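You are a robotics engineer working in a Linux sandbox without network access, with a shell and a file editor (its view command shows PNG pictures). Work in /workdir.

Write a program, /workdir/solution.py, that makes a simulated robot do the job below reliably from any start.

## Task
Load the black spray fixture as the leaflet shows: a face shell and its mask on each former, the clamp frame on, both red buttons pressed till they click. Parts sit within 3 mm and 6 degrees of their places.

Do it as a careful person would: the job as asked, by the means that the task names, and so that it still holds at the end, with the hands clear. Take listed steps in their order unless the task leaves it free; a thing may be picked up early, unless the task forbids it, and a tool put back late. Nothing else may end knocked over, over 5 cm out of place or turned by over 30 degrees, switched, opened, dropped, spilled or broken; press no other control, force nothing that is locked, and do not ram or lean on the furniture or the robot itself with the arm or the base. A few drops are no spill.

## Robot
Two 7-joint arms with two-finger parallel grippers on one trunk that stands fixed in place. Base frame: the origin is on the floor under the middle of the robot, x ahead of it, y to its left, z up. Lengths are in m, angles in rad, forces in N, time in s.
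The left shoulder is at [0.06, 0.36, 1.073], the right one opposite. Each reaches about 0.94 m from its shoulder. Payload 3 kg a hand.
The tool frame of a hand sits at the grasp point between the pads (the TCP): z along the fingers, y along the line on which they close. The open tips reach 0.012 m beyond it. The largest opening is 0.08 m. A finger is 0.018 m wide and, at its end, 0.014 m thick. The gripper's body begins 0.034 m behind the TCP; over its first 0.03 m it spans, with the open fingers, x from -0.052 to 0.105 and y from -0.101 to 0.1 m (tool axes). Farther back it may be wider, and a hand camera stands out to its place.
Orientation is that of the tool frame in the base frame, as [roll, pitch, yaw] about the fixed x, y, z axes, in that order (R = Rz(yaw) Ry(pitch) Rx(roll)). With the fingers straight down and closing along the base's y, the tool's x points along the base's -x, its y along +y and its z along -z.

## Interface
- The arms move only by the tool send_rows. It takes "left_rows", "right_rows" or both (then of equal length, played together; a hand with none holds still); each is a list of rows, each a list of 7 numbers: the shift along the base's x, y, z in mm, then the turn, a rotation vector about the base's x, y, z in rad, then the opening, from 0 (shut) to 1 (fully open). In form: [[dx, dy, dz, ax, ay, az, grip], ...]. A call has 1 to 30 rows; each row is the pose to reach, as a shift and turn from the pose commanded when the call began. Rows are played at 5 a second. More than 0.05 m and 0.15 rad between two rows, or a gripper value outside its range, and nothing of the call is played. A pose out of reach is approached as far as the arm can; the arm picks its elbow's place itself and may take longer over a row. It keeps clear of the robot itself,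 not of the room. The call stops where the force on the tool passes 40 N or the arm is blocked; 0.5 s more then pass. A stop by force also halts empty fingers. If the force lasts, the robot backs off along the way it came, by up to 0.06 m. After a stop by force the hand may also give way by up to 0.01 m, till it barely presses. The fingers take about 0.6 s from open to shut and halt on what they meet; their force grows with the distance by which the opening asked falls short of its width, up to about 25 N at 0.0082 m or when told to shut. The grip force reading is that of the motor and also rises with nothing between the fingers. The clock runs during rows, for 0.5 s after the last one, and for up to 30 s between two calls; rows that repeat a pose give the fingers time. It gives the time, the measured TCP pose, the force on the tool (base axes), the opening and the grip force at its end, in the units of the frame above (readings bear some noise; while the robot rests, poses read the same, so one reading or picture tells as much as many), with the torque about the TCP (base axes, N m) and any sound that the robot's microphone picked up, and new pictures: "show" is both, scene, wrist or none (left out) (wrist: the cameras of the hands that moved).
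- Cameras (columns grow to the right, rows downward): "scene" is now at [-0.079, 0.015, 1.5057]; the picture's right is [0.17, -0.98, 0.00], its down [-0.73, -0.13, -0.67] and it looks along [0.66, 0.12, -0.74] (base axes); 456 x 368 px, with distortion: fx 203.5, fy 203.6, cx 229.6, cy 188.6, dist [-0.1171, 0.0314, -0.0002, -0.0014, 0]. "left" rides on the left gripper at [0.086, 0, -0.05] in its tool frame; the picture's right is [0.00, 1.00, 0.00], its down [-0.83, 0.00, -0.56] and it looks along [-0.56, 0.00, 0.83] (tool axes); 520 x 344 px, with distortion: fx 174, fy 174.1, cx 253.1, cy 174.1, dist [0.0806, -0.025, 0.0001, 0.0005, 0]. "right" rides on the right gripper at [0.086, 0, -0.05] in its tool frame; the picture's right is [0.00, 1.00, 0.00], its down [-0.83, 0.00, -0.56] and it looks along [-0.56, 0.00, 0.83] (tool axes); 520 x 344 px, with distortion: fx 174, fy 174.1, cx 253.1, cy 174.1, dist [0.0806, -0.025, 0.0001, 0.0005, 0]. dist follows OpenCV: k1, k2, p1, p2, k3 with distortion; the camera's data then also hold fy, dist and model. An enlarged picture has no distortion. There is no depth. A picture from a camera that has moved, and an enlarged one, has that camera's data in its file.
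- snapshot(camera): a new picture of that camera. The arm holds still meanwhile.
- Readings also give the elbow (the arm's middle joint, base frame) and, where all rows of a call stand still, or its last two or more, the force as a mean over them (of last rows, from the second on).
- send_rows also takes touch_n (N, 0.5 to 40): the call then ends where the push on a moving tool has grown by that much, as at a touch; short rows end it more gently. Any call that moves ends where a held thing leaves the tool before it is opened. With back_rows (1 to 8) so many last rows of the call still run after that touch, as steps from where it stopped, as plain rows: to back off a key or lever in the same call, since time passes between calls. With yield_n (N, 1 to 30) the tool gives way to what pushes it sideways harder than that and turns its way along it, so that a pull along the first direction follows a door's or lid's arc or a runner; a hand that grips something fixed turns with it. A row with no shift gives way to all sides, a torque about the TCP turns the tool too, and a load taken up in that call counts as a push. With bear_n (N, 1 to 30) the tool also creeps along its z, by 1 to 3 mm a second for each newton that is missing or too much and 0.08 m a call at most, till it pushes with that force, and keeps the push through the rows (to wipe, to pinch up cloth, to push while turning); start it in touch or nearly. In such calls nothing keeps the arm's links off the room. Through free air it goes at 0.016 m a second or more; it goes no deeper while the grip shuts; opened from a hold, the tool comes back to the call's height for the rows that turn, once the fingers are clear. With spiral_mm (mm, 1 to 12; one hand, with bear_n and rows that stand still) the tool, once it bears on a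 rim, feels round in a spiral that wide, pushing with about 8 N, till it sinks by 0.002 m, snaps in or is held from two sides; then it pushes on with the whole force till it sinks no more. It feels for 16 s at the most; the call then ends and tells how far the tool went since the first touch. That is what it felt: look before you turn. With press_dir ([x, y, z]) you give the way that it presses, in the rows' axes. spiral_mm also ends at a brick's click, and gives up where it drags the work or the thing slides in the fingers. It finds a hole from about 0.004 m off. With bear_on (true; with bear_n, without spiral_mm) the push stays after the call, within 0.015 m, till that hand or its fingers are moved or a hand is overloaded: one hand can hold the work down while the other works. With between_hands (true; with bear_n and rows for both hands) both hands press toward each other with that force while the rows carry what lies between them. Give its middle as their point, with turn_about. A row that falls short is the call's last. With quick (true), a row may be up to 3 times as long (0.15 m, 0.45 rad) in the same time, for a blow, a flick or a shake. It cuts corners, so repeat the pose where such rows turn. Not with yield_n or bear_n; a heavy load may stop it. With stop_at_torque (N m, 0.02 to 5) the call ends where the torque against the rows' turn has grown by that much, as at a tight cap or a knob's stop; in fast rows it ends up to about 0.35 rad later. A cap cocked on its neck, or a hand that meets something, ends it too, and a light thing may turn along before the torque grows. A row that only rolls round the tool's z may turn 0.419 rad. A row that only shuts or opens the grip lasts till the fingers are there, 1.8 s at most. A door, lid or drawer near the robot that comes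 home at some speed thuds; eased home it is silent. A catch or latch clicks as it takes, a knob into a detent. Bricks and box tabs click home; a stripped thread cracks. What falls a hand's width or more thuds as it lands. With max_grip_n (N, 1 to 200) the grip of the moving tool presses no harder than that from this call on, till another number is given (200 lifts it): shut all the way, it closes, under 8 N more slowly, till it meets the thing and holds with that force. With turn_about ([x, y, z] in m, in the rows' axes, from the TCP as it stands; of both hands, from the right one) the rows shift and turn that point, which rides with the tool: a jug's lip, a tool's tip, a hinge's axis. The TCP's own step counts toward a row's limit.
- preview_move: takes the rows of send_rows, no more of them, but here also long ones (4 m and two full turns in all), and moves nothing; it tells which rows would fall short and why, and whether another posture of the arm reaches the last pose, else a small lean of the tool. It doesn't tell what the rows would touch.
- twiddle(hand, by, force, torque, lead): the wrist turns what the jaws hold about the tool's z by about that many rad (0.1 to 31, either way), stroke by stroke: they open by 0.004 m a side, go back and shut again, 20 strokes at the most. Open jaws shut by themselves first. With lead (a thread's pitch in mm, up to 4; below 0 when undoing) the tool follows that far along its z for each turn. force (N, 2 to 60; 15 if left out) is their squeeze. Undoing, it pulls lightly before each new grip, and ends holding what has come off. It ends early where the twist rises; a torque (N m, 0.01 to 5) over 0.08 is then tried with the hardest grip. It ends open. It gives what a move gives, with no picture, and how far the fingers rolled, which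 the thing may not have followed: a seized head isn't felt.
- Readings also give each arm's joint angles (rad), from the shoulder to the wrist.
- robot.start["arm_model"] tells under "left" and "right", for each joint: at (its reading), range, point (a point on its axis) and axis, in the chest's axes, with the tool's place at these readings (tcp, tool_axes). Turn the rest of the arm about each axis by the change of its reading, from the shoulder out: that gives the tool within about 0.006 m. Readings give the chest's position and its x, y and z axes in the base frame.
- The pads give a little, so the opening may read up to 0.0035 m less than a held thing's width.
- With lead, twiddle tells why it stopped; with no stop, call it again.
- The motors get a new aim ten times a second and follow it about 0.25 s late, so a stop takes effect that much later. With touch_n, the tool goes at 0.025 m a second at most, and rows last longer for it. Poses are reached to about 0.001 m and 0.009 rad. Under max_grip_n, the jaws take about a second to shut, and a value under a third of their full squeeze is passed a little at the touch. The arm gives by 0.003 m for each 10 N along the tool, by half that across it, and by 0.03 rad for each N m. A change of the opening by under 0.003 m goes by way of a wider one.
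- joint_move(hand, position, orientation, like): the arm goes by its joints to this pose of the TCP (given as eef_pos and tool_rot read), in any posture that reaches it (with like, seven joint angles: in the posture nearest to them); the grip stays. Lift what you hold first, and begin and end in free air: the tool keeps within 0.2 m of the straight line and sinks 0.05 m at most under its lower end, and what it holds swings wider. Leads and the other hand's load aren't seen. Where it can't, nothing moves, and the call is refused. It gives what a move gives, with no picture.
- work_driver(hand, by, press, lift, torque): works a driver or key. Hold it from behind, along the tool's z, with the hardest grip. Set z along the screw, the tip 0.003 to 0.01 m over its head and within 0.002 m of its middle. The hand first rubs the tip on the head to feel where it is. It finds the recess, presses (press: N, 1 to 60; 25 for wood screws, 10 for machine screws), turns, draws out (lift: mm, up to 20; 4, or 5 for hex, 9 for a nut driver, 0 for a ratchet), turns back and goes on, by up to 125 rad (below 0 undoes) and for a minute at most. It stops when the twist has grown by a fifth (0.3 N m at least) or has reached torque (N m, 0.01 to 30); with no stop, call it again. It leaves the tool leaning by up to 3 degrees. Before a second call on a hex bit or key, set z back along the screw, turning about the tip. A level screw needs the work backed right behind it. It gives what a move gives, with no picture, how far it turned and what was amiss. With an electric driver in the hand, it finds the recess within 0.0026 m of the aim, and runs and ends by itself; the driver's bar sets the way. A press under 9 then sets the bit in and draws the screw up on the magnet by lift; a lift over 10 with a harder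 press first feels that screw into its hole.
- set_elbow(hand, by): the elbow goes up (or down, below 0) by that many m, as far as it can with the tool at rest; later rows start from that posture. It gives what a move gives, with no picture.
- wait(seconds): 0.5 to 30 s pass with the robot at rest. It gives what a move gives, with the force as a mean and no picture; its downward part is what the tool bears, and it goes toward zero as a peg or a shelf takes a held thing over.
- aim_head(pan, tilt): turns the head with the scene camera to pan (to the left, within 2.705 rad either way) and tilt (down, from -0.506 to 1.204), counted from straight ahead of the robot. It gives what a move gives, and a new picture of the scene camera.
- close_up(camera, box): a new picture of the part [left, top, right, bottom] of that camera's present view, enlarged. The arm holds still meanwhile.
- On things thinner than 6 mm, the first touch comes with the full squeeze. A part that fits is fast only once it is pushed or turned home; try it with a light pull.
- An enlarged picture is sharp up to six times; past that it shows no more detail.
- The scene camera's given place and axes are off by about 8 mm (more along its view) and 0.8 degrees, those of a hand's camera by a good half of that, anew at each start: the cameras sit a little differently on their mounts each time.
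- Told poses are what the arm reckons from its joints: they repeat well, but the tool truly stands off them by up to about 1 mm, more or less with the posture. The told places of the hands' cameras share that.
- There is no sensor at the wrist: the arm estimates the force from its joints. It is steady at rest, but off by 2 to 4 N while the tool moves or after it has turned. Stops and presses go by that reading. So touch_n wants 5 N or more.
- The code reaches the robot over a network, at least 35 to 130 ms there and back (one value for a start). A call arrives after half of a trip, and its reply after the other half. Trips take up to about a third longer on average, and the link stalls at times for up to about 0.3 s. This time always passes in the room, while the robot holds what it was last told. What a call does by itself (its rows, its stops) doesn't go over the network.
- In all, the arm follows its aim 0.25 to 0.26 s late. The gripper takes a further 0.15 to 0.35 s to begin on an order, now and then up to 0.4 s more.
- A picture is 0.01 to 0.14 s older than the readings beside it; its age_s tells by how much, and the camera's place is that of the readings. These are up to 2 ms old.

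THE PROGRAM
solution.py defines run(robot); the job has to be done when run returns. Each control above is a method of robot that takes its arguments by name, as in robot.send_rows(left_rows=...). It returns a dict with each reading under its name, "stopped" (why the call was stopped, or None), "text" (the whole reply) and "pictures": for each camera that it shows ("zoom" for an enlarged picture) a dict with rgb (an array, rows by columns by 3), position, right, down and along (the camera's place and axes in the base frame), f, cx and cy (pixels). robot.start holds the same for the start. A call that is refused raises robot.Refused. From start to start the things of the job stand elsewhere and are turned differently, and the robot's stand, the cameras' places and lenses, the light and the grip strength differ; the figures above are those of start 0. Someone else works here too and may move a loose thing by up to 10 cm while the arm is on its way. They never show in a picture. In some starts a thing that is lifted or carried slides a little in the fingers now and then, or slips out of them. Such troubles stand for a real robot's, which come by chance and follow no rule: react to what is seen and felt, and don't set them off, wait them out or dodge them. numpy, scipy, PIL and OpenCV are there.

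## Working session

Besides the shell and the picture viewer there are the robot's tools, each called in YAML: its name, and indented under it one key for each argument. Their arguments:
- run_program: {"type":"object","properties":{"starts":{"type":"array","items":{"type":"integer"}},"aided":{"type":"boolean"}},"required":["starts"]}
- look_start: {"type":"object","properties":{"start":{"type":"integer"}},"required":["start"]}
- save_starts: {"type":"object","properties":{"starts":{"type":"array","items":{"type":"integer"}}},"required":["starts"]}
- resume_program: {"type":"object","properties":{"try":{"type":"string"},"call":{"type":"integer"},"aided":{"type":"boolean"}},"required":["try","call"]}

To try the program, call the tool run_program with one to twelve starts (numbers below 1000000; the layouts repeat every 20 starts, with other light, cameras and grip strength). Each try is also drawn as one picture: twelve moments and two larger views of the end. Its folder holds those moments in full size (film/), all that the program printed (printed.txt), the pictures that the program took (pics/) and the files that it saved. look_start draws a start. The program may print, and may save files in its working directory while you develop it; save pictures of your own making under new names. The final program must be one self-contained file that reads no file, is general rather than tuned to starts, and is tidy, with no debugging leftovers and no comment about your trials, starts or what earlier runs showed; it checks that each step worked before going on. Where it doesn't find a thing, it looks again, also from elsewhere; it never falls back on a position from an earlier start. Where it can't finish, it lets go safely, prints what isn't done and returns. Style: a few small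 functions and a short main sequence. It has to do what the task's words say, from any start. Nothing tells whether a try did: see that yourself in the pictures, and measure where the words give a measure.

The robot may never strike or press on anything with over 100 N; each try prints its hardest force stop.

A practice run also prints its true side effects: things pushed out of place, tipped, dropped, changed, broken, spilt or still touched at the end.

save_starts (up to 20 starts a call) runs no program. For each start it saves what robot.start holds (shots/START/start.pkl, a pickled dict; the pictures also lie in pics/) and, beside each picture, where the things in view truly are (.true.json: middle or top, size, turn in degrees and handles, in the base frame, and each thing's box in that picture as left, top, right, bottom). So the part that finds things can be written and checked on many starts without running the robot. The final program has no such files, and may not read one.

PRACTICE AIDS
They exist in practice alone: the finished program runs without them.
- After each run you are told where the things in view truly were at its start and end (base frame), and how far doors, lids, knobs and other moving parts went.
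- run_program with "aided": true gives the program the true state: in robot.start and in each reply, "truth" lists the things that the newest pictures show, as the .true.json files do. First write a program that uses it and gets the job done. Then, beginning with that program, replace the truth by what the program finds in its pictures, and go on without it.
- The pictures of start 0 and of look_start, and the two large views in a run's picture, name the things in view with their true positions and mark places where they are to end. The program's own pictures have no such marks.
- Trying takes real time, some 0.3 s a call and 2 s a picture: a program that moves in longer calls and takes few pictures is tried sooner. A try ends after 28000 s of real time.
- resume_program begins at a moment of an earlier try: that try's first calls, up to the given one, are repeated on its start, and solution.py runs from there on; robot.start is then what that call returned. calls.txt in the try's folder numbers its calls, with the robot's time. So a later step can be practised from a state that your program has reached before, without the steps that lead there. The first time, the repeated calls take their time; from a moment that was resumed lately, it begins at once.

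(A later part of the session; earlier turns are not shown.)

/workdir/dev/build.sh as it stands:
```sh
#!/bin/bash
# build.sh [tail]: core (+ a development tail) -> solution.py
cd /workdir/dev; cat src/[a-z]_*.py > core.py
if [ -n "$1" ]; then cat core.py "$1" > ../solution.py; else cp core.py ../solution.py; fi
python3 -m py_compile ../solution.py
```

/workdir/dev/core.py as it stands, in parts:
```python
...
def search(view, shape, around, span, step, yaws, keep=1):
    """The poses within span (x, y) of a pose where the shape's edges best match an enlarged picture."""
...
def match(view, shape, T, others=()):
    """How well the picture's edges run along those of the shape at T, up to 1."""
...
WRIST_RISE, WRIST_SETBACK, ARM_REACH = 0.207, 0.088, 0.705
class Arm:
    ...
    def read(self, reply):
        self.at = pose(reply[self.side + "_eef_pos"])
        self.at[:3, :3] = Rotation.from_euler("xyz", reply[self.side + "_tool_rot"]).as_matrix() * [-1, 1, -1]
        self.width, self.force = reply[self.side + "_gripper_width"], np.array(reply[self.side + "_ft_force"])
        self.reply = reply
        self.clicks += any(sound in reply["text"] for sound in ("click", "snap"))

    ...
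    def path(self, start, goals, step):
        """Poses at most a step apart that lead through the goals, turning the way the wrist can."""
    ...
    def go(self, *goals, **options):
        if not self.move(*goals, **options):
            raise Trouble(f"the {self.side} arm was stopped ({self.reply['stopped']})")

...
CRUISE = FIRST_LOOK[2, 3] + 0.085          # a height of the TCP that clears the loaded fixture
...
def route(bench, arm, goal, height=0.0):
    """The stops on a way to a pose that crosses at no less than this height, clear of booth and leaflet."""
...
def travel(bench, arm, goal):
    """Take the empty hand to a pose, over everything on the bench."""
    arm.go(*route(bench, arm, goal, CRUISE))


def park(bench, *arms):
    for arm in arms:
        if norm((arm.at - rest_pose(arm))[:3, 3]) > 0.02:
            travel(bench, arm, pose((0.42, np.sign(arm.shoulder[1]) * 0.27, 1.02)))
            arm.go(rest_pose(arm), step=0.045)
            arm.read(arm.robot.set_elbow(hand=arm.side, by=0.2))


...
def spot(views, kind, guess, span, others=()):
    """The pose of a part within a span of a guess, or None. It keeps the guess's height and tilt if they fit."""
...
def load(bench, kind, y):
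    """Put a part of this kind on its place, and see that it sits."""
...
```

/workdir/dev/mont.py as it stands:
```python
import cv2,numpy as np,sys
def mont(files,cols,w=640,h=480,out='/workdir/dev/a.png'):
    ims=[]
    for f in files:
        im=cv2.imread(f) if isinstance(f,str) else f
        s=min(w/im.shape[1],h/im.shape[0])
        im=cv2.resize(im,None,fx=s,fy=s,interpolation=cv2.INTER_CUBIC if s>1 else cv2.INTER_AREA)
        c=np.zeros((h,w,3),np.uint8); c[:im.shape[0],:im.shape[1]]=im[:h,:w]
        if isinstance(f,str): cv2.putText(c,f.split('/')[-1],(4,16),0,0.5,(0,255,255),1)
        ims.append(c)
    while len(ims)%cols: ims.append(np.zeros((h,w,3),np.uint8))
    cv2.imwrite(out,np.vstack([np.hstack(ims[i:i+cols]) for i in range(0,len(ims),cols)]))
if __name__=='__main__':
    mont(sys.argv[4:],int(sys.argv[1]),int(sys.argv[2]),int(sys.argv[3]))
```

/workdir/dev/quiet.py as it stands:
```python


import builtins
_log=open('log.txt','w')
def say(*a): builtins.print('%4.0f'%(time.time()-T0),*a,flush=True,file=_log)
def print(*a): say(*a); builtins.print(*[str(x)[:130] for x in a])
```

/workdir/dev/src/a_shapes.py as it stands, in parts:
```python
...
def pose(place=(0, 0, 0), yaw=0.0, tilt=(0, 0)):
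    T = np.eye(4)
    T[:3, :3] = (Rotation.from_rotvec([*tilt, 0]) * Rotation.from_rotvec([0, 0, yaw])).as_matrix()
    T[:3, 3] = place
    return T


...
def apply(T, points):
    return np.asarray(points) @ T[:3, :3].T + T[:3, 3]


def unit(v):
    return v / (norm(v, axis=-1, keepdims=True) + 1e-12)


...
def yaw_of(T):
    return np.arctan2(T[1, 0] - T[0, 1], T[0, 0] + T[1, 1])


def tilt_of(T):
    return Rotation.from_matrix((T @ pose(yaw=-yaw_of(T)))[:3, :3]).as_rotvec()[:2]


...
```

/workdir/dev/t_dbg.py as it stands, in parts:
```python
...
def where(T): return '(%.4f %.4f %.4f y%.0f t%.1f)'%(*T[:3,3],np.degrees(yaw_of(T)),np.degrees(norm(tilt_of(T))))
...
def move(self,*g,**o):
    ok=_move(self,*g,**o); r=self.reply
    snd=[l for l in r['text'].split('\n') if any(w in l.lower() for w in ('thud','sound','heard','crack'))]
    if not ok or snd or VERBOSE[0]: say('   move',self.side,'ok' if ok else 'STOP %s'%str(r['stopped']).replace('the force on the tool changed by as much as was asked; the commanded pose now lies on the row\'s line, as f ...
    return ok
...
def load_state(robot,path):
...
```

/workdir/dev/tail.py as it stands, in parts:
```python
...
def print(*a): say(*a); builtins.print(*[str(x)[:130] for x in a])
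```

```bash
cd /workdir/dev; cat > tmp2.py <<'E'
from lab import *
for f in sorted(glob.glob('/workdir/runs/016*/state_1.pkl')):
    d=pickle.load(open(f,'rb')); F=d['F']; print(f.split('/')[3][4:],F[:2,3],'booth',(inv(F)@d['furn'][0])[:3,3],'%.1f'%np.degrees(yaw_of(d['furn'][0])),'leaf',d['furn'][1][:2,3],'%.0f'%np.degrees(yaw_of(d['furn'][1])))
E
python3 tmp2.py; cd ../runs; grep -h "^ *[0-9]* grip face" 016*/log.txt | sed 's/.*grasp \[//; s/|.*//' | sort | uniq -c;  grep -h "^ *[0-9]* grip.*mask" 01[56]*/log.txt | sed 's/.*grasp \[//' | awk '{print $0}' | sed 's/(//' | awk '$8>0.455' | cut -c1-80; ls 016_start12/film
```

```text
start0 [0.591 0.099] booth [-0.071  0.456 -0.012] 0.1 leaf [0.855 0.049] 2
start1 [0.59 0.1 ] booth [-0.058  0.452 -0.012] 0.2 leaf [ 0.817 -0.013] 0
start10 [0.59 0.05] booth [-0.058  0.452 -0.012] 0.0 leaf [ 0.807 -0.002] -1
start11 [0.54 0.1 ] booth [-0.049  0.455 -0.012] 0.1 leaf [0.798 0.056] -8
start12 [0.59  0.101] booth [-0.069  0.457 -0.012] -0.0 leaf [ 0.841 -0.006] -3
start13 [0.49 0.1 ] booth [-0.072  0.454 -0.012] -0.1 leaf [ 0.736 -0.01 ] 2
start2 [0.54 0.1 ] booth [-0.063  0.457 -0.012] -0.0 leaf [0.788 0.066] -1
start3 [0.59  0.101] booth [-0.158  0.455 -0.012] -0.1 leaf [ 0.821 -0.059] 4
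start5 [0.591 0.101] booth [-0.072  0.458 -0.012] 0.0 leaf [0.844 0.067] 2
start6 [0.59 0.1 ] booth [-0.059  0.451 -0.012] 0.2 leaf [0.838 0.071] -2
start7 [0.589 0.1  ] booth [-0.069  0.457 -0.012] -0.0 leaf [0.828 0.01 ] 5
start8 [0.589 0.1  ] booth [-0.07   0.456 -0.012] -0.0 leaf [0.829 0.036] -0
      7 6.4 -2.0 16.0
     29 6.4 -2.0 23.0
      8 6.4 2.0 16.0
      6 6.4 2.0 23.0
0.0 -19.5 19.0|0.0 0.0 90.0] at 0.7324 0.4803 0.7541 y-3 t0.1)
0.0 -19.5 23.5|0.0 0.0 90.0] at 0.5979 0.5143 0.7544 y4 t0.2)
0.0 -19.5 23.5|-0.0 -0.0 -90.0] at 0.7213 0.4562 0.7537 y-7 t0.4)
0.0 19.5 19.0|0.0 0.0 90.0] at 0.6035 0.4664 0.7540 y-8 t0.2)
0.0 19.5 19.0|0.0 0.0 90.0] at 0.7854 0.4716 0.7547 y10 t0.1)
0.0 19.5 19.0|0.0 0.0 90.0] at 0.7024 0.4709 0.7553 y-8 t0.1)
0.0 -19.5 19.0|0.0 0.0 90.0] at 0.5851 0.4832 0.7551 y-9 t0.4)
41.0 0.0 28.0|-0.0 -0.0 -90.0] at 0.6899 0.4965 0.7512 y-161 t3.2)
0.0 -19.5 19.0|0.0 0.0 90.0] at 0.7318 0.4782 0.7535 y-5 t0.1)
0.0 -19.5 19.0|0.0 0.0 90.0] at 0.6136 0.4842 0.7537 y-6 t0.1)
0.0 -19.5 19.0|0.0 0.0 90.0] at 0.6908 0.4792 0.7541 y17 t0.0)
0.0 -19.5 19.0|0.0 0.0 90.0] at 0.6530 0.4791 0.7540 y19 t0.0)
0.0 -19.5 19.0|-0.0 -0.0 -90.0] at 0.7218 0.4572 0.7537 y-7 t0.1)
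0.0 19.5 19.0|0.0 0.0 90.0] at 0.6031 0.4658 0.7541 y-8 t0.0)
0.0 -19.5 19.0|0.0 0.0 90.0] at 0.7368 0.4692 0.7537 y12 t0.0)
0.0 19.5 19.0|0.0 0.0 90.0] at 0.7859 0.4715 0.7548 y10 t0.1)
41.0 0.0 28.0|0.0 0.0 90.0] at 0.6417 0.4932 0.7531 y-5 t3.1)
00_0s.png
01_16s.png
02_33s.png
03_50s.png
04_68s.png
05_85s.png
06_115s.png
07_139s.png
08_171s.png
09_201s.png
10_241s.png
11_286s.png
```

```bash
cd /workdir/dev; grep -n "" ../runs/016_start12/calls.txt | awk '$2>200 && $2<222' | cut -d: -f2 | tr '\n' ';'; python3 mont.py 2 760 600 ../runs/016_start12/film/10_241s.png ../runs/016_start2/film/11*.png; python3 -c "
import cv2;print(cv2.imread('/workdir/runs/016_start12/film/10_241s.png').shape)"
```

```text
122 200.9 s send_rows;123 202.1 s send_rows;124 203.7 s send_rows;125 203.8 s close_up;126 207.9 s send_rows;127 209.7 s send_rows;128 210.6 s set_elbow;129 216.2 s send_rows;130 218.3 s send_rows;131 221.9 s send_rows;(400, 640, 3)
```

View /workdir/dev/a.png

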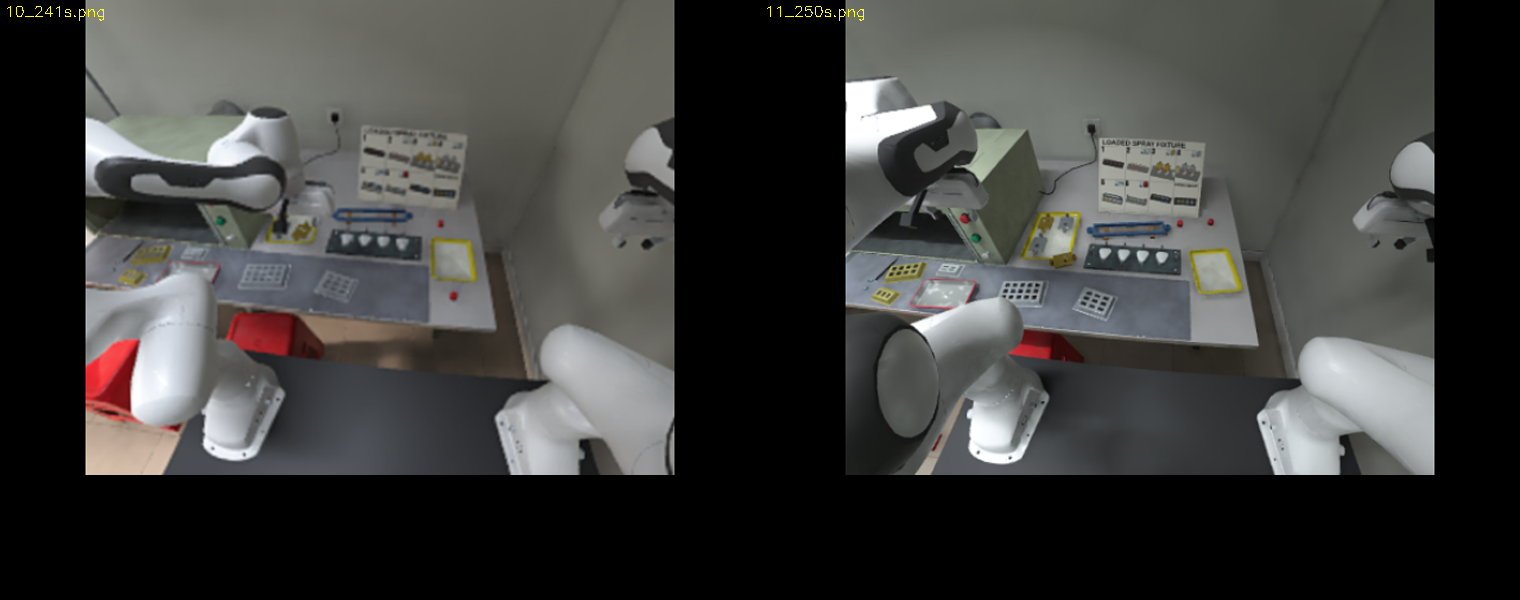

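```bash
cd /workdir/dev; cat > t_e.py <<'E'

def run(robot):
    b=load_state(robot,'/workdir/runs/016_start12/state_5.pkl'); a=b.arms[0]; park(b,*b.arms)
    def show(t):
        e=np.array(a.reply['left_elbow']); w=apply(a.at,(0,0,WRIST_RISE)); n=unit(np.cross((0,0,1),w-a.shoulder))
        print(t,'y%.0f'%np.degrees(yaw_of(a.at)),'out %.0f'%(1000*n@(e-a.shoulder)),'z%.3f'%e[2],np.round(a.reply['left_joint angles'],1))
    show('rest')
    for yaw in (93,-87,160):
        g=pose((0.70,0.42,0.97),np.radians(yaw))
        travel(b,a,g); show('there')
        a.read(robot.set_elbow(hand='left',by=0.2)); show('raised')
        a.go(pose((0.70,0.40,0.86),np.radians(yaw))); show('down')
        a.go(pose((0.59,0.15,0.86),np.radians(yaw)),pose((0.59,0.15,0.86),np.radians(90))); show('fix')
        travel(b,a,pose((0.70,0.40,0.95),np.radians(-yaw))); show('back')
        park(b,a); show('rest')
E
cat t_dbg.py quiet.py t_e.py > tail2.py; ./build.sh tail2.py
```

```text
(no output)
```

run_program:
  starts: [12]

```text
start 12: the program ran to its end; ended at 104 s after 40 calls; force stops 0; side effects: none; picture: runs/017_start12/film.png
truly, at the start (base frame, m): white face shell middle [0.508, -0.146, 0.762], turned -78.0 degrees; brass eye mask middle [0.617, 0.383, 0.765], turned -101.0 degrees; white face shell middle [0.508, -0.214, 0.762], turned -105.0 degrees; brass eye mask middle [0.743, 0.475, 0.765], turned -87.0 degrees; white face shell middle [0.59, -0.146, 0.762], turned -98.0 degrees; steel mouth mask middle [0.625, 0.465, 0.765], turned -88.0 degrees; white face shell middle [0.605, -0.222, 0.762], turned -118.0 degrees; steel mouth mask middle [0.746, 0.356, 0.765], turned 101.0 degrees; blue clamp frame middle [0.733, 0.13, 0.769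], turned -85.0 degrees; red clamp button middle [0.723, -0.145, 0.761], turned 48.0 degrees; red clamp button middle [0.398, -0.175, 0.761], turned -177.0 degrees; tray of face shells middle [0.55, -0.18, 0.757], turned -90.0 degrees; wooden rest middle [0.733, 0.13, 0.756], turned -85.0 degrees; tray of face masks middle [0.688, 0.428, 0.757], turned -85.0 degrees; steel paint mask with 9 windows middle [0.4, 0.2, 0.76], turned -104.0 degrees; red stop button of the right fume booth middle [0.508, 0.598, 0.985], slid to -0.0 (shut 0.0, open 0.004)
truly, at the end (base frame, m): white face shell middle [0.508, -0.146, 0.762], turned -78.0 degrees; brass eye mask middle [0.617, 0.383, 0.765], turned -101.0 degrees; white face shell middle [0.508, -0.214, 0.762], turned -105.0 degrees; brass eye mask middle [0.743, 0.475, 0.765], turned -87.0 degrees; white face shell middle [0.59, -0.146, 0.762], turned -98.0 degrees; steel mouth mask middle [0.625, 0.465, 0.765], turned -88.0 degrees; white face shell middle [0.605, -0.222, 0.762], turned -118.0 degrees; steel mouth mask middle [0.746, 0.356, 0.765], turned 101.0 degrees; blue clamp frame middle [0.733, 0.13, 0.769], turned -85.0 degrees; red clamp button middle [0.723, -0.145, 0.761], turned 48.0 degrees; red clamp button middle [0.398, -0.175, 0.761], turned -177.0 degrees; green start button of the right fume booth middle [0.508, 0.604, 0.898], slid to -0.0 (shut 0.0, open 0.004); steel paint mask with 15 windows middle [0.41, 0.45, 0.761], turned -84.0 degrees; fan speed knob of the right fume booth middle [0.505, 0.598, 0.82], turned to 0.0 degrees (shut 0.0, open 120.0); small red tray middle [0.368, 0.71, 0.764], turned -86.0 degrees
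truly, parts that move: red stop button of the right fume booth slides from 0 (shut) to 4 (open) mm: -0 at the start, -0 to -0 on the way, -0 at the end; green start button of the right fume booth slides from 0 (shut) to 4 (open) mm: -0 at the start, -0 to -0 on the way, -0 at the end; fan speed knob of the right fume booth turns from 0 (shut) to 120 (open) degrees: 0 at the start, 0 to 0 on the way, 0 at the end
rest y0 out 40 z1.340 [-0.3 -0.9 -0.1  2.7 -0.1  1.3 -0.3]
there y93 out 13 z1.335 [-0.2  0.4  0.1  1.8 -0.1  0.9  1.6]
raised y93 out 13 z1.335 [-0.2  0.4  0.1  1.8 -0.1  0.9  1.6]
down y93 out 21 z1.298 [-0.2  0.6  0.2  1.9 -0.1  0.7  1.6]
fix y90 out 15 z1.335 [ 0.2  0.4  0.1  2.1 -0.1  0.6  2. ]
back y-93 out 59 z1.323 [-0.5  0.5  0.5  1.8 -0.3  0.9 -1.5]
rest y-0 out -46 z1.340 [-0.6 -0.9  0.1  2.7  0.1  1.3 -0.5]
there y-87 out 50 z1.329 [-0.5  0.4  0.5  1.8 -0.2  1.  -1.5]
raised y-87 out 9 z1.334 [-0.2  0.4  0.1  1.8 -0.   1.  -1.6]
down y-87 out 12 z1.299 [-0.1  0.6  0.1  1.9 -0.1  0.7 -1.5]
fix y90 out -42 z1.332 [ 0.7  0.4 -0.4  2.1  0.2  0.6  1.8]
back y87 out -48 z1.325 [ 0.3  0.5 -0.5  1.8  0.2  0.9  1.3]
rest y-0 out 45 z1.340 [-0.2 -0.9 -0.1  2.7 -0.1  1.3 -0.3]
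there y160 out -8 z1.335 [-0.   0.4 -0.1  1.8  0.   0.9 -3.6]
raised y160 out -8 z1.335 [-0.   0.4 -0.1  1.8  0.   0.9 -3.6]
down y160 out -6 z1.298 [-0.   0.6 -0.   1.9  0.   0.7 -3.6]
fix y90 out -121 z1.308 [ 1.2  0.6 -0.8  2.1  0.7  0.7  1.5]
back y-160 out -25 z1.330 [ 0.2  0.4 -0.2  1.8  0.1  0.9 -2.9]
rest y-0 out 33 z1.340 [-0.3 -0.9 -0.1  2.7 -0.1  1.3 -0.3]
```

```bash
cd /workdir/dev; cat > tmp2.py <<'E'
from lab import *
for run in sorted(glob.glob('/workdir/runs/01[56]*')):
    d=pickle.load(open(run+'/state_1.pkl','rb')); wall=d['furn'][0][1,3]
    for f in sorted(glob.glob(run+'/ov/*spot.pkl')):
        tag,v,items,_=pickle.load(open(f,'rb'))
        H=v['told']@inv(d['mount'][0])
        if v['blockers'] and 0.47<H[1,3]<0.6 and H[2,3]<0.9:
            P=items[0][1]; G=inv(P)@H
            print(run[-11:],f[-12:-9],'gap %.0f'%(1000*(wall-H[1,3])),'yaw %.0f'%np.degrees(yaw_of(H)),'tilt %.1f'%np.degrees(norm(tilt_of(H))),np.round(G[:3,3]*1000,1))
E
python3 tmp2.py; python3 - <<'E'
import pickle,glob,numpy as np
f=glob.glob('/workdir/shots/*/start.pkl')[0]; d=pickle.load(open(f,'rb')); print(np.round(d['arm_model']['left']['range'],2).tolist())
E
```

```text
/015_start4 057 gap 61 yaw 94 tilt 0.5 [ -0.3 -19.3  98.2]
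/015_start4 058 gap 61 yaw 94 tilt 0.4 [  0.9 -19.7  47.1]
/015_start6 054 gap 66 yaw 82 tilt 0.4 [ 0.7 21.  93.3]
/015_start6 055 gap 67 yaw 82 tilt 0.2 [ 0.3 20.  42. ]
/015_start8 067 gap 64 yaw 100 tilt 0.2 [-1.2 19.4 93.9]
/015_start8 068 gap 65 yaw 100 tilt 0.2 [ 0.2 19.2 43.1]
/015_start9 034 gap 65 yaw 82 tilt 0.1 [-1.  19.8 93.3]
/015_start9 035 gap 64 yaw 82 tilt 0.4 [-0.  20.8 42.6]
/016_start0 058 gap 71 yaw 109 tilt 3.0 [ 43.5   2.6 103.9]
/016_start0 059 gap 70 yaw 110 tilt 3.3 [40.6  0.3 52.7]
/016_start6 042 gap 66 yaw 82 tilt 0.4 [ 1.8 19.4 93.9]
/016_start6 043 gap 66 yaw 82 tilt 0.2 [-0.5 20.2 43.3]
/016_start8 034 gap 65 yaw 100 tilt 0.4 [-2.  19.3 94.6]
/016_start8 035 gap 65 yaw 100 tilt 0.4 [ 0.2 19.6 43.3]
/016_start8 042 gap 65 yaw 85 tilt 3.7 [ 36.    0.3 104.9]
/016_start8 043 gap 65 yaw 86 tilt 0.3 [42.1 -1.1 52. ]
[[-2.86, 2.86], [-1.73, 1.73], [-2.86, 2.86], [0.1, 3.04], [-2.86, 2.86], [-0.58, 3.12], [-3.65, 2.08]]
```

```bash
cd /workdir/dev; cat > t_e.py <<'E'

def run(robot):
    b=load_state(robot,'/workdir/runs/016_start12/state_5.pkl'); a,r=b.arms; park(b,*b.arms)
    def show(t):
        e=np.array(a.reply['left_elbow']); w=apply(a.at,(0,0,WRIST_RISE)); n=unit(np.cross((0,0,1),w-a.shoulder))
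        print(t,where(a.at),'out %.0f'%(1000*n@(e-a.shoulder)),np.round(a.reply['left_joint angles'],1),np.round(a.force))
    g=pose((0.742,0.4945,0.848),np.radians(93)); a.opening=0.076
    ps=a.path(a.at,route(b,a,g,CRUISE),0.035); print([where(T) for T in route(b,a,g,CRUISE)][1:-2])
    a.go(*ps[:-9]); show('p')
    for T in ps[-9:]:
        ok=a.move(T,touch_n=7); show(ok)
        if not ok: break
    cv2.imwrite('h.png',robot.aim_head(pan=0.6,tilt=0.6)['pictures']['scene']['rgb'][...,::-1])
    cv2.imwrite('z.png',robot.close_up(camera='scene',box=[150,110,310,260])['pictures']['zoom']['rgb'][...,::-1])
    r.go(pose((0.45,-0.1,1.05)),pose((0.62,0.12,1.0),-np.pi/2,(0.9,0)))
    cv2.imwrite('r.png',robot.snapshot(camera='right')['pictures']['right']['rgb'][...,::-1])
E
cat t_dbg.py quiet.py t_e.py > tail2.py; ./build.sh tail2.py
```

```text
(no output)
```

run_program:
  starts: [12]

```text
start 12: the program ran to its end; ended at 40 s after 22 calls; force stops 0; side effects: none; picture: runs/018_start12/film.png
truly, at the start (base frame, m): white face shell middle [0.508, -0.146, 0.762], turned -78.0 degrees; brass eye mask middle [0.617, 0.383, 0.765], turned -101.0 degrees; white face shell middle [0.508, -0.214, 0.762], turned -105.0 degrees; brass eye mask middle [0.743, 0.475, 0.765], turned -87.0 degrees; white face shell middle [0.59, -0.146, 0.762], turned -98.0 degrees; steel mouth mask middle [0.625, 0.465, 0.765], turned -88.0 degrees; white face shell middle [0.605, -0.222, 0.762], turned -118.0 degrees; steel mouth mask middle [0.746, 0.356, 0.765], turned 101.0 degrees; blue clamp frame middle [0.733, 0.13, 0.769], turned -85.0 degrees; red clamp button middle [0.723, -0.145, 0.761], turned 48.0 degrees; red clamp button middle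 [0.398, -0.175, 0.761], turned -177.0 degrees; tray of face shells middle [0.55, -0.18, 0.757], turned -90.0 degrees; wooden rest middle [0.733, 0.13, 0.756], turned -85.0 degrees; tray of face masks middle [0.688, 0.428, 0.757], turned -85.0 degrees; steel paint mask with 9 windows middle [0.4, 0.2, 0.76], turned -104.0 degrees; red stop button of the right fume booth middle [0.508, 0.598, 0.985], slid to -0.0 (shut 0.0, open 0.004)
truly, at the end (base frame, m): white face shell middle [0.508, -0.146, 0.762], turned -78.0 degrees; brass eye mask middle [0.617, 0.383, 0.765], turned -101.0 degrees; white face shell middle [0.508, -0.214, 0.762], turned -105.0 degrees; brass eye mask middle [0.743, 0.475, 0.765], turned -87.0 degrees; white face shell middle [0.59, -0.146, 0.762], turned -98.0 degrees; steel mouth mask middle [0.625, 0.465, 0.765], turned -88.0 degrees; white face shell middle [0.605, -0.222, 0.762], turned -118.0 degrees; steel mouth mask middle [0.746, 0.356, 0.765], turned 101.0 degrees; blue clamp frame middle [0.733, 0.13, 0.769], turned -85.0 degrees; red clamp button middle [0.723, -0.145, 0.761], turned 48.0 degrees; red clamp button middle [0.398, -0.175, 0.761], turned -177.0 degrees; tray of face masks middle [0.688, 0.428, 0.757], turned -85.0 degrees; fan speed knob of the right fume booth middle [0.505, 0.598, 0.82], turned to 0.0 degrees (shut 0.0, open 120.0); green start button of the right fume booth middle [0.508, 0.604, 0.898], slid to -0.0 (shut 0.0, open 0.004); wooden rest middle [0.733, 0.13, 0.756], turned -85.0 degrees; red stop button of the right fume booth middle [0.508, 0.598, 0.985], slid to -0.0 (shut 0.0, open 0.004)
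truly, parts that move: red stop button of the right fume booth slides from 0 (shut) to 4 (open) mm: -0 at the start, -0 to -0 on the way, -0 at the end; green start button of the right fume booth slides from 0 (shut) to 4 (open) mm: -0 at the start, -0 to -0 on the way, -0 at the end; fan speed knob of the right fume booth turns from 0 (shut) to 120 (open) degrees: 0 at the start, 0 to 0 on the way, 0 at the end
['(0.3306 0.4796 1.1232 y93 t0.0)']
p (0.5230 0.4866 0.9949 y93 t0.3) out -15 [-0.7 -0.1  0.4  2.4  0.1  0.8  1.3] [-2. -4. -2.]
True (0.5493 0.4873 0.9762 y93 t0.5) out 0 [-0.7  0.   0.4  2.3  0.   0.8  1.4] [ 1.  0. -0.]
True (0.5780 0.4885 0.9576 y93 t0.0) out 16 [-0.7  0.1  0.4  2.2 -0.1  0.8  1.4] [-1.  0.  2.]
True (0.6047 0.4896 0.9400 y93 t0.0) out 31 [-0.7  0.2  0.5  2.2 -0.2  0.8  1.5] [ 1. -0. -0.]
True (0.6318 0.4908 0.9216 y93 t0.0) out 40 [-0.7  0.3  0.4  2.1 -0.2  0.8  1.5] [ 1. -0.  0.]
True (0.6593 0.4918 0.9026 y93 t0.0) out 47 [-0.6  0.4  0.4  2.  -0.2  0.8  1.6] [-2.  0. -0.]
True (0.6874 0.4918 0.8847 y93 t0.1) out 50 [-0.6  0.5  0.4  1.9 -0.3  0.8  1.6] [ 1. -1. -1.]
True (0.7148 0.4940 0.8663 y93 t0.2) out 55 [-0.5  0.7  0.4  1.7 -0.3  0.8  1.6] [1. 1. 1.]
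True (0.7416 0.4943 0.8482 y93 t0.3) out 54 [-0.5  0.8  0.4  1.6 -0.3  0.8  1.6] [-2.  0.  2.]
True (0.7425 0.4944 0.8483 y93 t0.3) out 54 [-0.5  0.8  0.4  1.6 -0.3  0.8  1.6] [-0.  0. -0.]
```

```bash
cd /workdir/dev; cat > stats.py <<'E'
import re,glob,sys,numpy as np,collections
np.set_printoptions(precision=1,suppress=True,linewidth=170)
G=collections.defaultdict(list)
for f in sorted(sum((glob.glob('/workdir/runs/%s*/log.txt'%p) for p in sys.argv[1:]),[])):
    key=None
    for l in open(f):
        m=re.match(r' *\d+ grip (.*?) (left|right) grasp \[(\S+) (\S+) (\S+)\|',l)
        if m: key=(m[1].split()[-1],abs(float(m[3])),abs(float(m[4])),float(m[5])); first=True
        m=re.search(r'meas shift \[(.*?)\]',l)
        if m and key:
            v=np.array(m[1].replace('|',' ').split(),float)
            if first: G[key].append(v)
            if abs(v[:3]).max()>2.2 or abs(v[3:]).max()>2.5: print(f.split('/')[3],key,'first' if first else 'later',v)
            first=False
for k,v in sorted(G.items()): v=np.array(v); print(k,len(v),'mean',v.mean(0),'sd',v.std(0))
E
python3 stats.py 015 016; grep -A12 "left the tool" ../runs/016_start{11,13}/log.txt | grep -v "tray\|Trouble" | grep "spot face\|LETGO" | cut -c9-125 | head -8;  grep "spot face" ../runs/016_start3/log.txt | tail -4 | cut -c1-120; grep -B1 -A4 "finger met" ../runs/016_start3/log.txt | grep "move" | cut -c1-160
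```

```text
016_start5 ('mask', 0.0, 19.5, 19.0) first [ 0.2  0.8  0.5 -0.1 -2.8  0. ]
016_start5 ('mask', 0.0, 19.5, 19.0) first [-1.  -0.3  0.8  0.  -3.6 -0. ]
016_start5 ('button', 0.0, 0.0, 17.0) first [-2.2  0.7  2.4  0.1 -0.3  0.1]
016_start6 ('button', 0.0, 0.0, 17.0) first [-2.2  0.5  2.4  0.  -0.3  0.1]
016_start7 ('button', 0.0, 0.0, 17.0) first [-2.2 -0.   3.3 -0.  -0.4  0. ]
('button', 0.0, 0.0, 17.0) 29 mean [-0.2 -0.3  0.2  0.   0.   0. ] sd [0.9 0.6 1.  0.  0.3 0. ]
('frame', 0.0, 0.0, 15.0) 11 mean [ 0.2  0.1  0.1 -0.1  0.1 -0. ] sd [1.1 0.3 0.5 0.1 0.2 0.3]
('mask', 0.0, 0.0, 17.0) 1 mean [ 0.   0.2  0.5  0.  -0.1  0. ] sd [0. 0. 0. 0. 0. 0.]
('mask', 0.0, 19.5, 19.0) 48 mean [ 0.1  0.   0.3  0.  -0.2  0. ] sd [0.8 0.4 0.2 0.1 0.7 0.2]
('mask', 0.0, 19.5, 23.5) 3 mean [-0.3 -0.1  0.3 -0.  -0.2  0.1] sd [0.7 0.2 0.3 0.  0.3 0.3]
('mask', 41.0, 0.0, 28.0) 2 mean [-0.6  0.5  0.9 -0.1 -0.2  0.3] sd [0.5 0.2 0.3 0.2 0.  0.5]
('shell', 6.4, 2.0, 16.0) 29 mean [-0.3  0.   0.  -0.  -0.3  0.1] sd [0.5 0.5 0.5 0.1 0.3 0.7]
('shell', 6.4, 2.0, 23.0) 40 mean [-0.4 -0.   0.2 -0.  -0.3 -0.5] sd [0.7 0.5 0.5 0.1 0.4 0.5]
016_start11/log.txt- 353 LETGO clock 173.2 ['(0.3302 0.4794 1.1238 y0 t0.1)', '(0.5737 -0.0663 0.8356 y15 t0.4)']
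016_start11/log.txt- 369 [26] spot face shell (0.4959 -0.2451 0.7540 y164 t0.1) d[-0.2 -2.3 0.0|-0.0 -0.1 0.2] m0.90
016_start11/log.txt- 371 [27] spot face shell NONE (0.5677 -0.0636 0.8124 y-6 t0.4)
016_start11/log.txt- 376 [28] spot face shell (0.5805 -0.2324 0.7540 y-134 t0.1) d[1.9 1.2 -0.0|-0.1 -0.0 8.3] m0.86
016_start13/log.txt- 316 LETGO clock 146.2 ['(0.3335 -0.1298 0.7973 y27 t0.3)', '(0.3304 -0.4805 1.1224 y0 t0.0)']
016_start13/log.txt- 336 [23] spot face shell NONE (0.3270 -0.1284 0.7744 y6 t0.3)
016_start13/log.txt- 337 [24] spot face shell (0.3003 -0.2246 0.7544 y-22 t0.1) d[-1.2 1.1 -0.0|0.0 0.1 0.5] m0.85
016_start13/log.txt- 339 [25] spot face shell (0.3899 -0.1660 0.7544 y-15 t0.1) d[-0.6 1.3 -0.0|-0.0 0.1 -0.7] m0.82
 495 [65] spot face shell (0.5228 -0.2216 0.7536 y-20 t0.0) d[-0.0 -0.0 0.0|-0.0 -0.0 0.3] m0.86
 497 [66] spot face shell (0.6022 0.0401 0.7518 y49 t8.6) d[-0.0 0.0 0.0|-0.0 -0.0 0.9] m0.90
 522 [76] spot face shell (0.5228 -0.2215 0.7536 y-20 t0.1) d[0.0 0.0 0.0|-0.1 -0.0 -0.2] m0.86
 523 [77] spot face shell (0.6022 0.0401 0.7518 y49 t8.6) d[0.0 -0.0 0.0|-0.0 -0.0 0.1] m0.89
 256    move right STOP stopped in row 6 (right hand): touch miss [0.5 0.1 11.8|0.3 0.1 -0.0] F [ 0.5  0.6 -0.9] w51.2 
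```

```bash
cd /workdir/runs; for s in 11 13 3; do grep -B2 -m1 "left the tool" 016_start$s/log.txt | grep grip | sed 's/.* at //'; grep -A1 "Trouble.*left the tool" 016_start$s/log.txt | tail -1 | cut -c25-120; awk '/Trouble.*left the tool/{p=1} p&&/LOAD/{exit} p' 016_start$s/log.txt | grep "spot face" | cut -c11-120; echo; done
```

```text
(0.5903 -0.1682 0.7542 y-11 t0.3)
'(0.3302 0.4794 1.1238 y0 t0.1)', '(0.5737 -0.0663 0.8356 y15 t0.4)']
spot face shell (0.4959 -0.2451 0.7540 y164 t0.1) d[-0.2 -2.3 0.0|-0.0 -0.1 0.2] m0.90
spot face shell NONE (0.5677 -0.0636 0.8124 y-6 t0.4)
spot face shell (0.5805 -0.2324 0.7540 y-134 t0.1) d[1.9 1.2 -0.0|-0.1 -0.0 8.3] m0.86

(0.3083 -0.1584 0.7545 y6 t0.2)
'(0.3335 -0.1298 0.7973 y27 t0.3)', '(0.3304 -0.4805 1.1224 y0 t0.0)']
spot face shell NONE (0.3270 -0.1284 0.7744 y6 t0.3)
spot face shell (0.3003 -0.2246 0.7544 y-22 t0.1) d[-1.2 1.1 -0.0|0.0 0.1 0.5] m0.85
spot face shell (0.3899 -0.1660 0.7544 y-15 t0.1) d[-0.6 1.3 -0.0|-0.0 0.1 -0.7] m0.82
spot face shell (0.3343 -0.1597 0.7544 y-6 t0.0) d[1.2 -1.3 0.0|0.0 -0.0 3.4] m0.85

(0.6109 -0.1496 0.7537 y-9 t0.2)
'(0.3297 0.4800 1.1235 y-0 t0.3)', '(0.5965 0.0645 0.8193 y21 t0.2)']
spot face shell NONE (0.5900 0.0665 0.7962 y0 t0.2)
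spot face shell (0.5230 -0.2216 0.7536 y-20 t0.0) d[0.4 -4.0 0.0|-0.0 0.0 -0.4] m0.86
spot face shell (0.6023 0.0398 0.7519 y48 t7.3) d[3.6 -1.3 2.3|0.9 -7.2 0.6] m0.88
```

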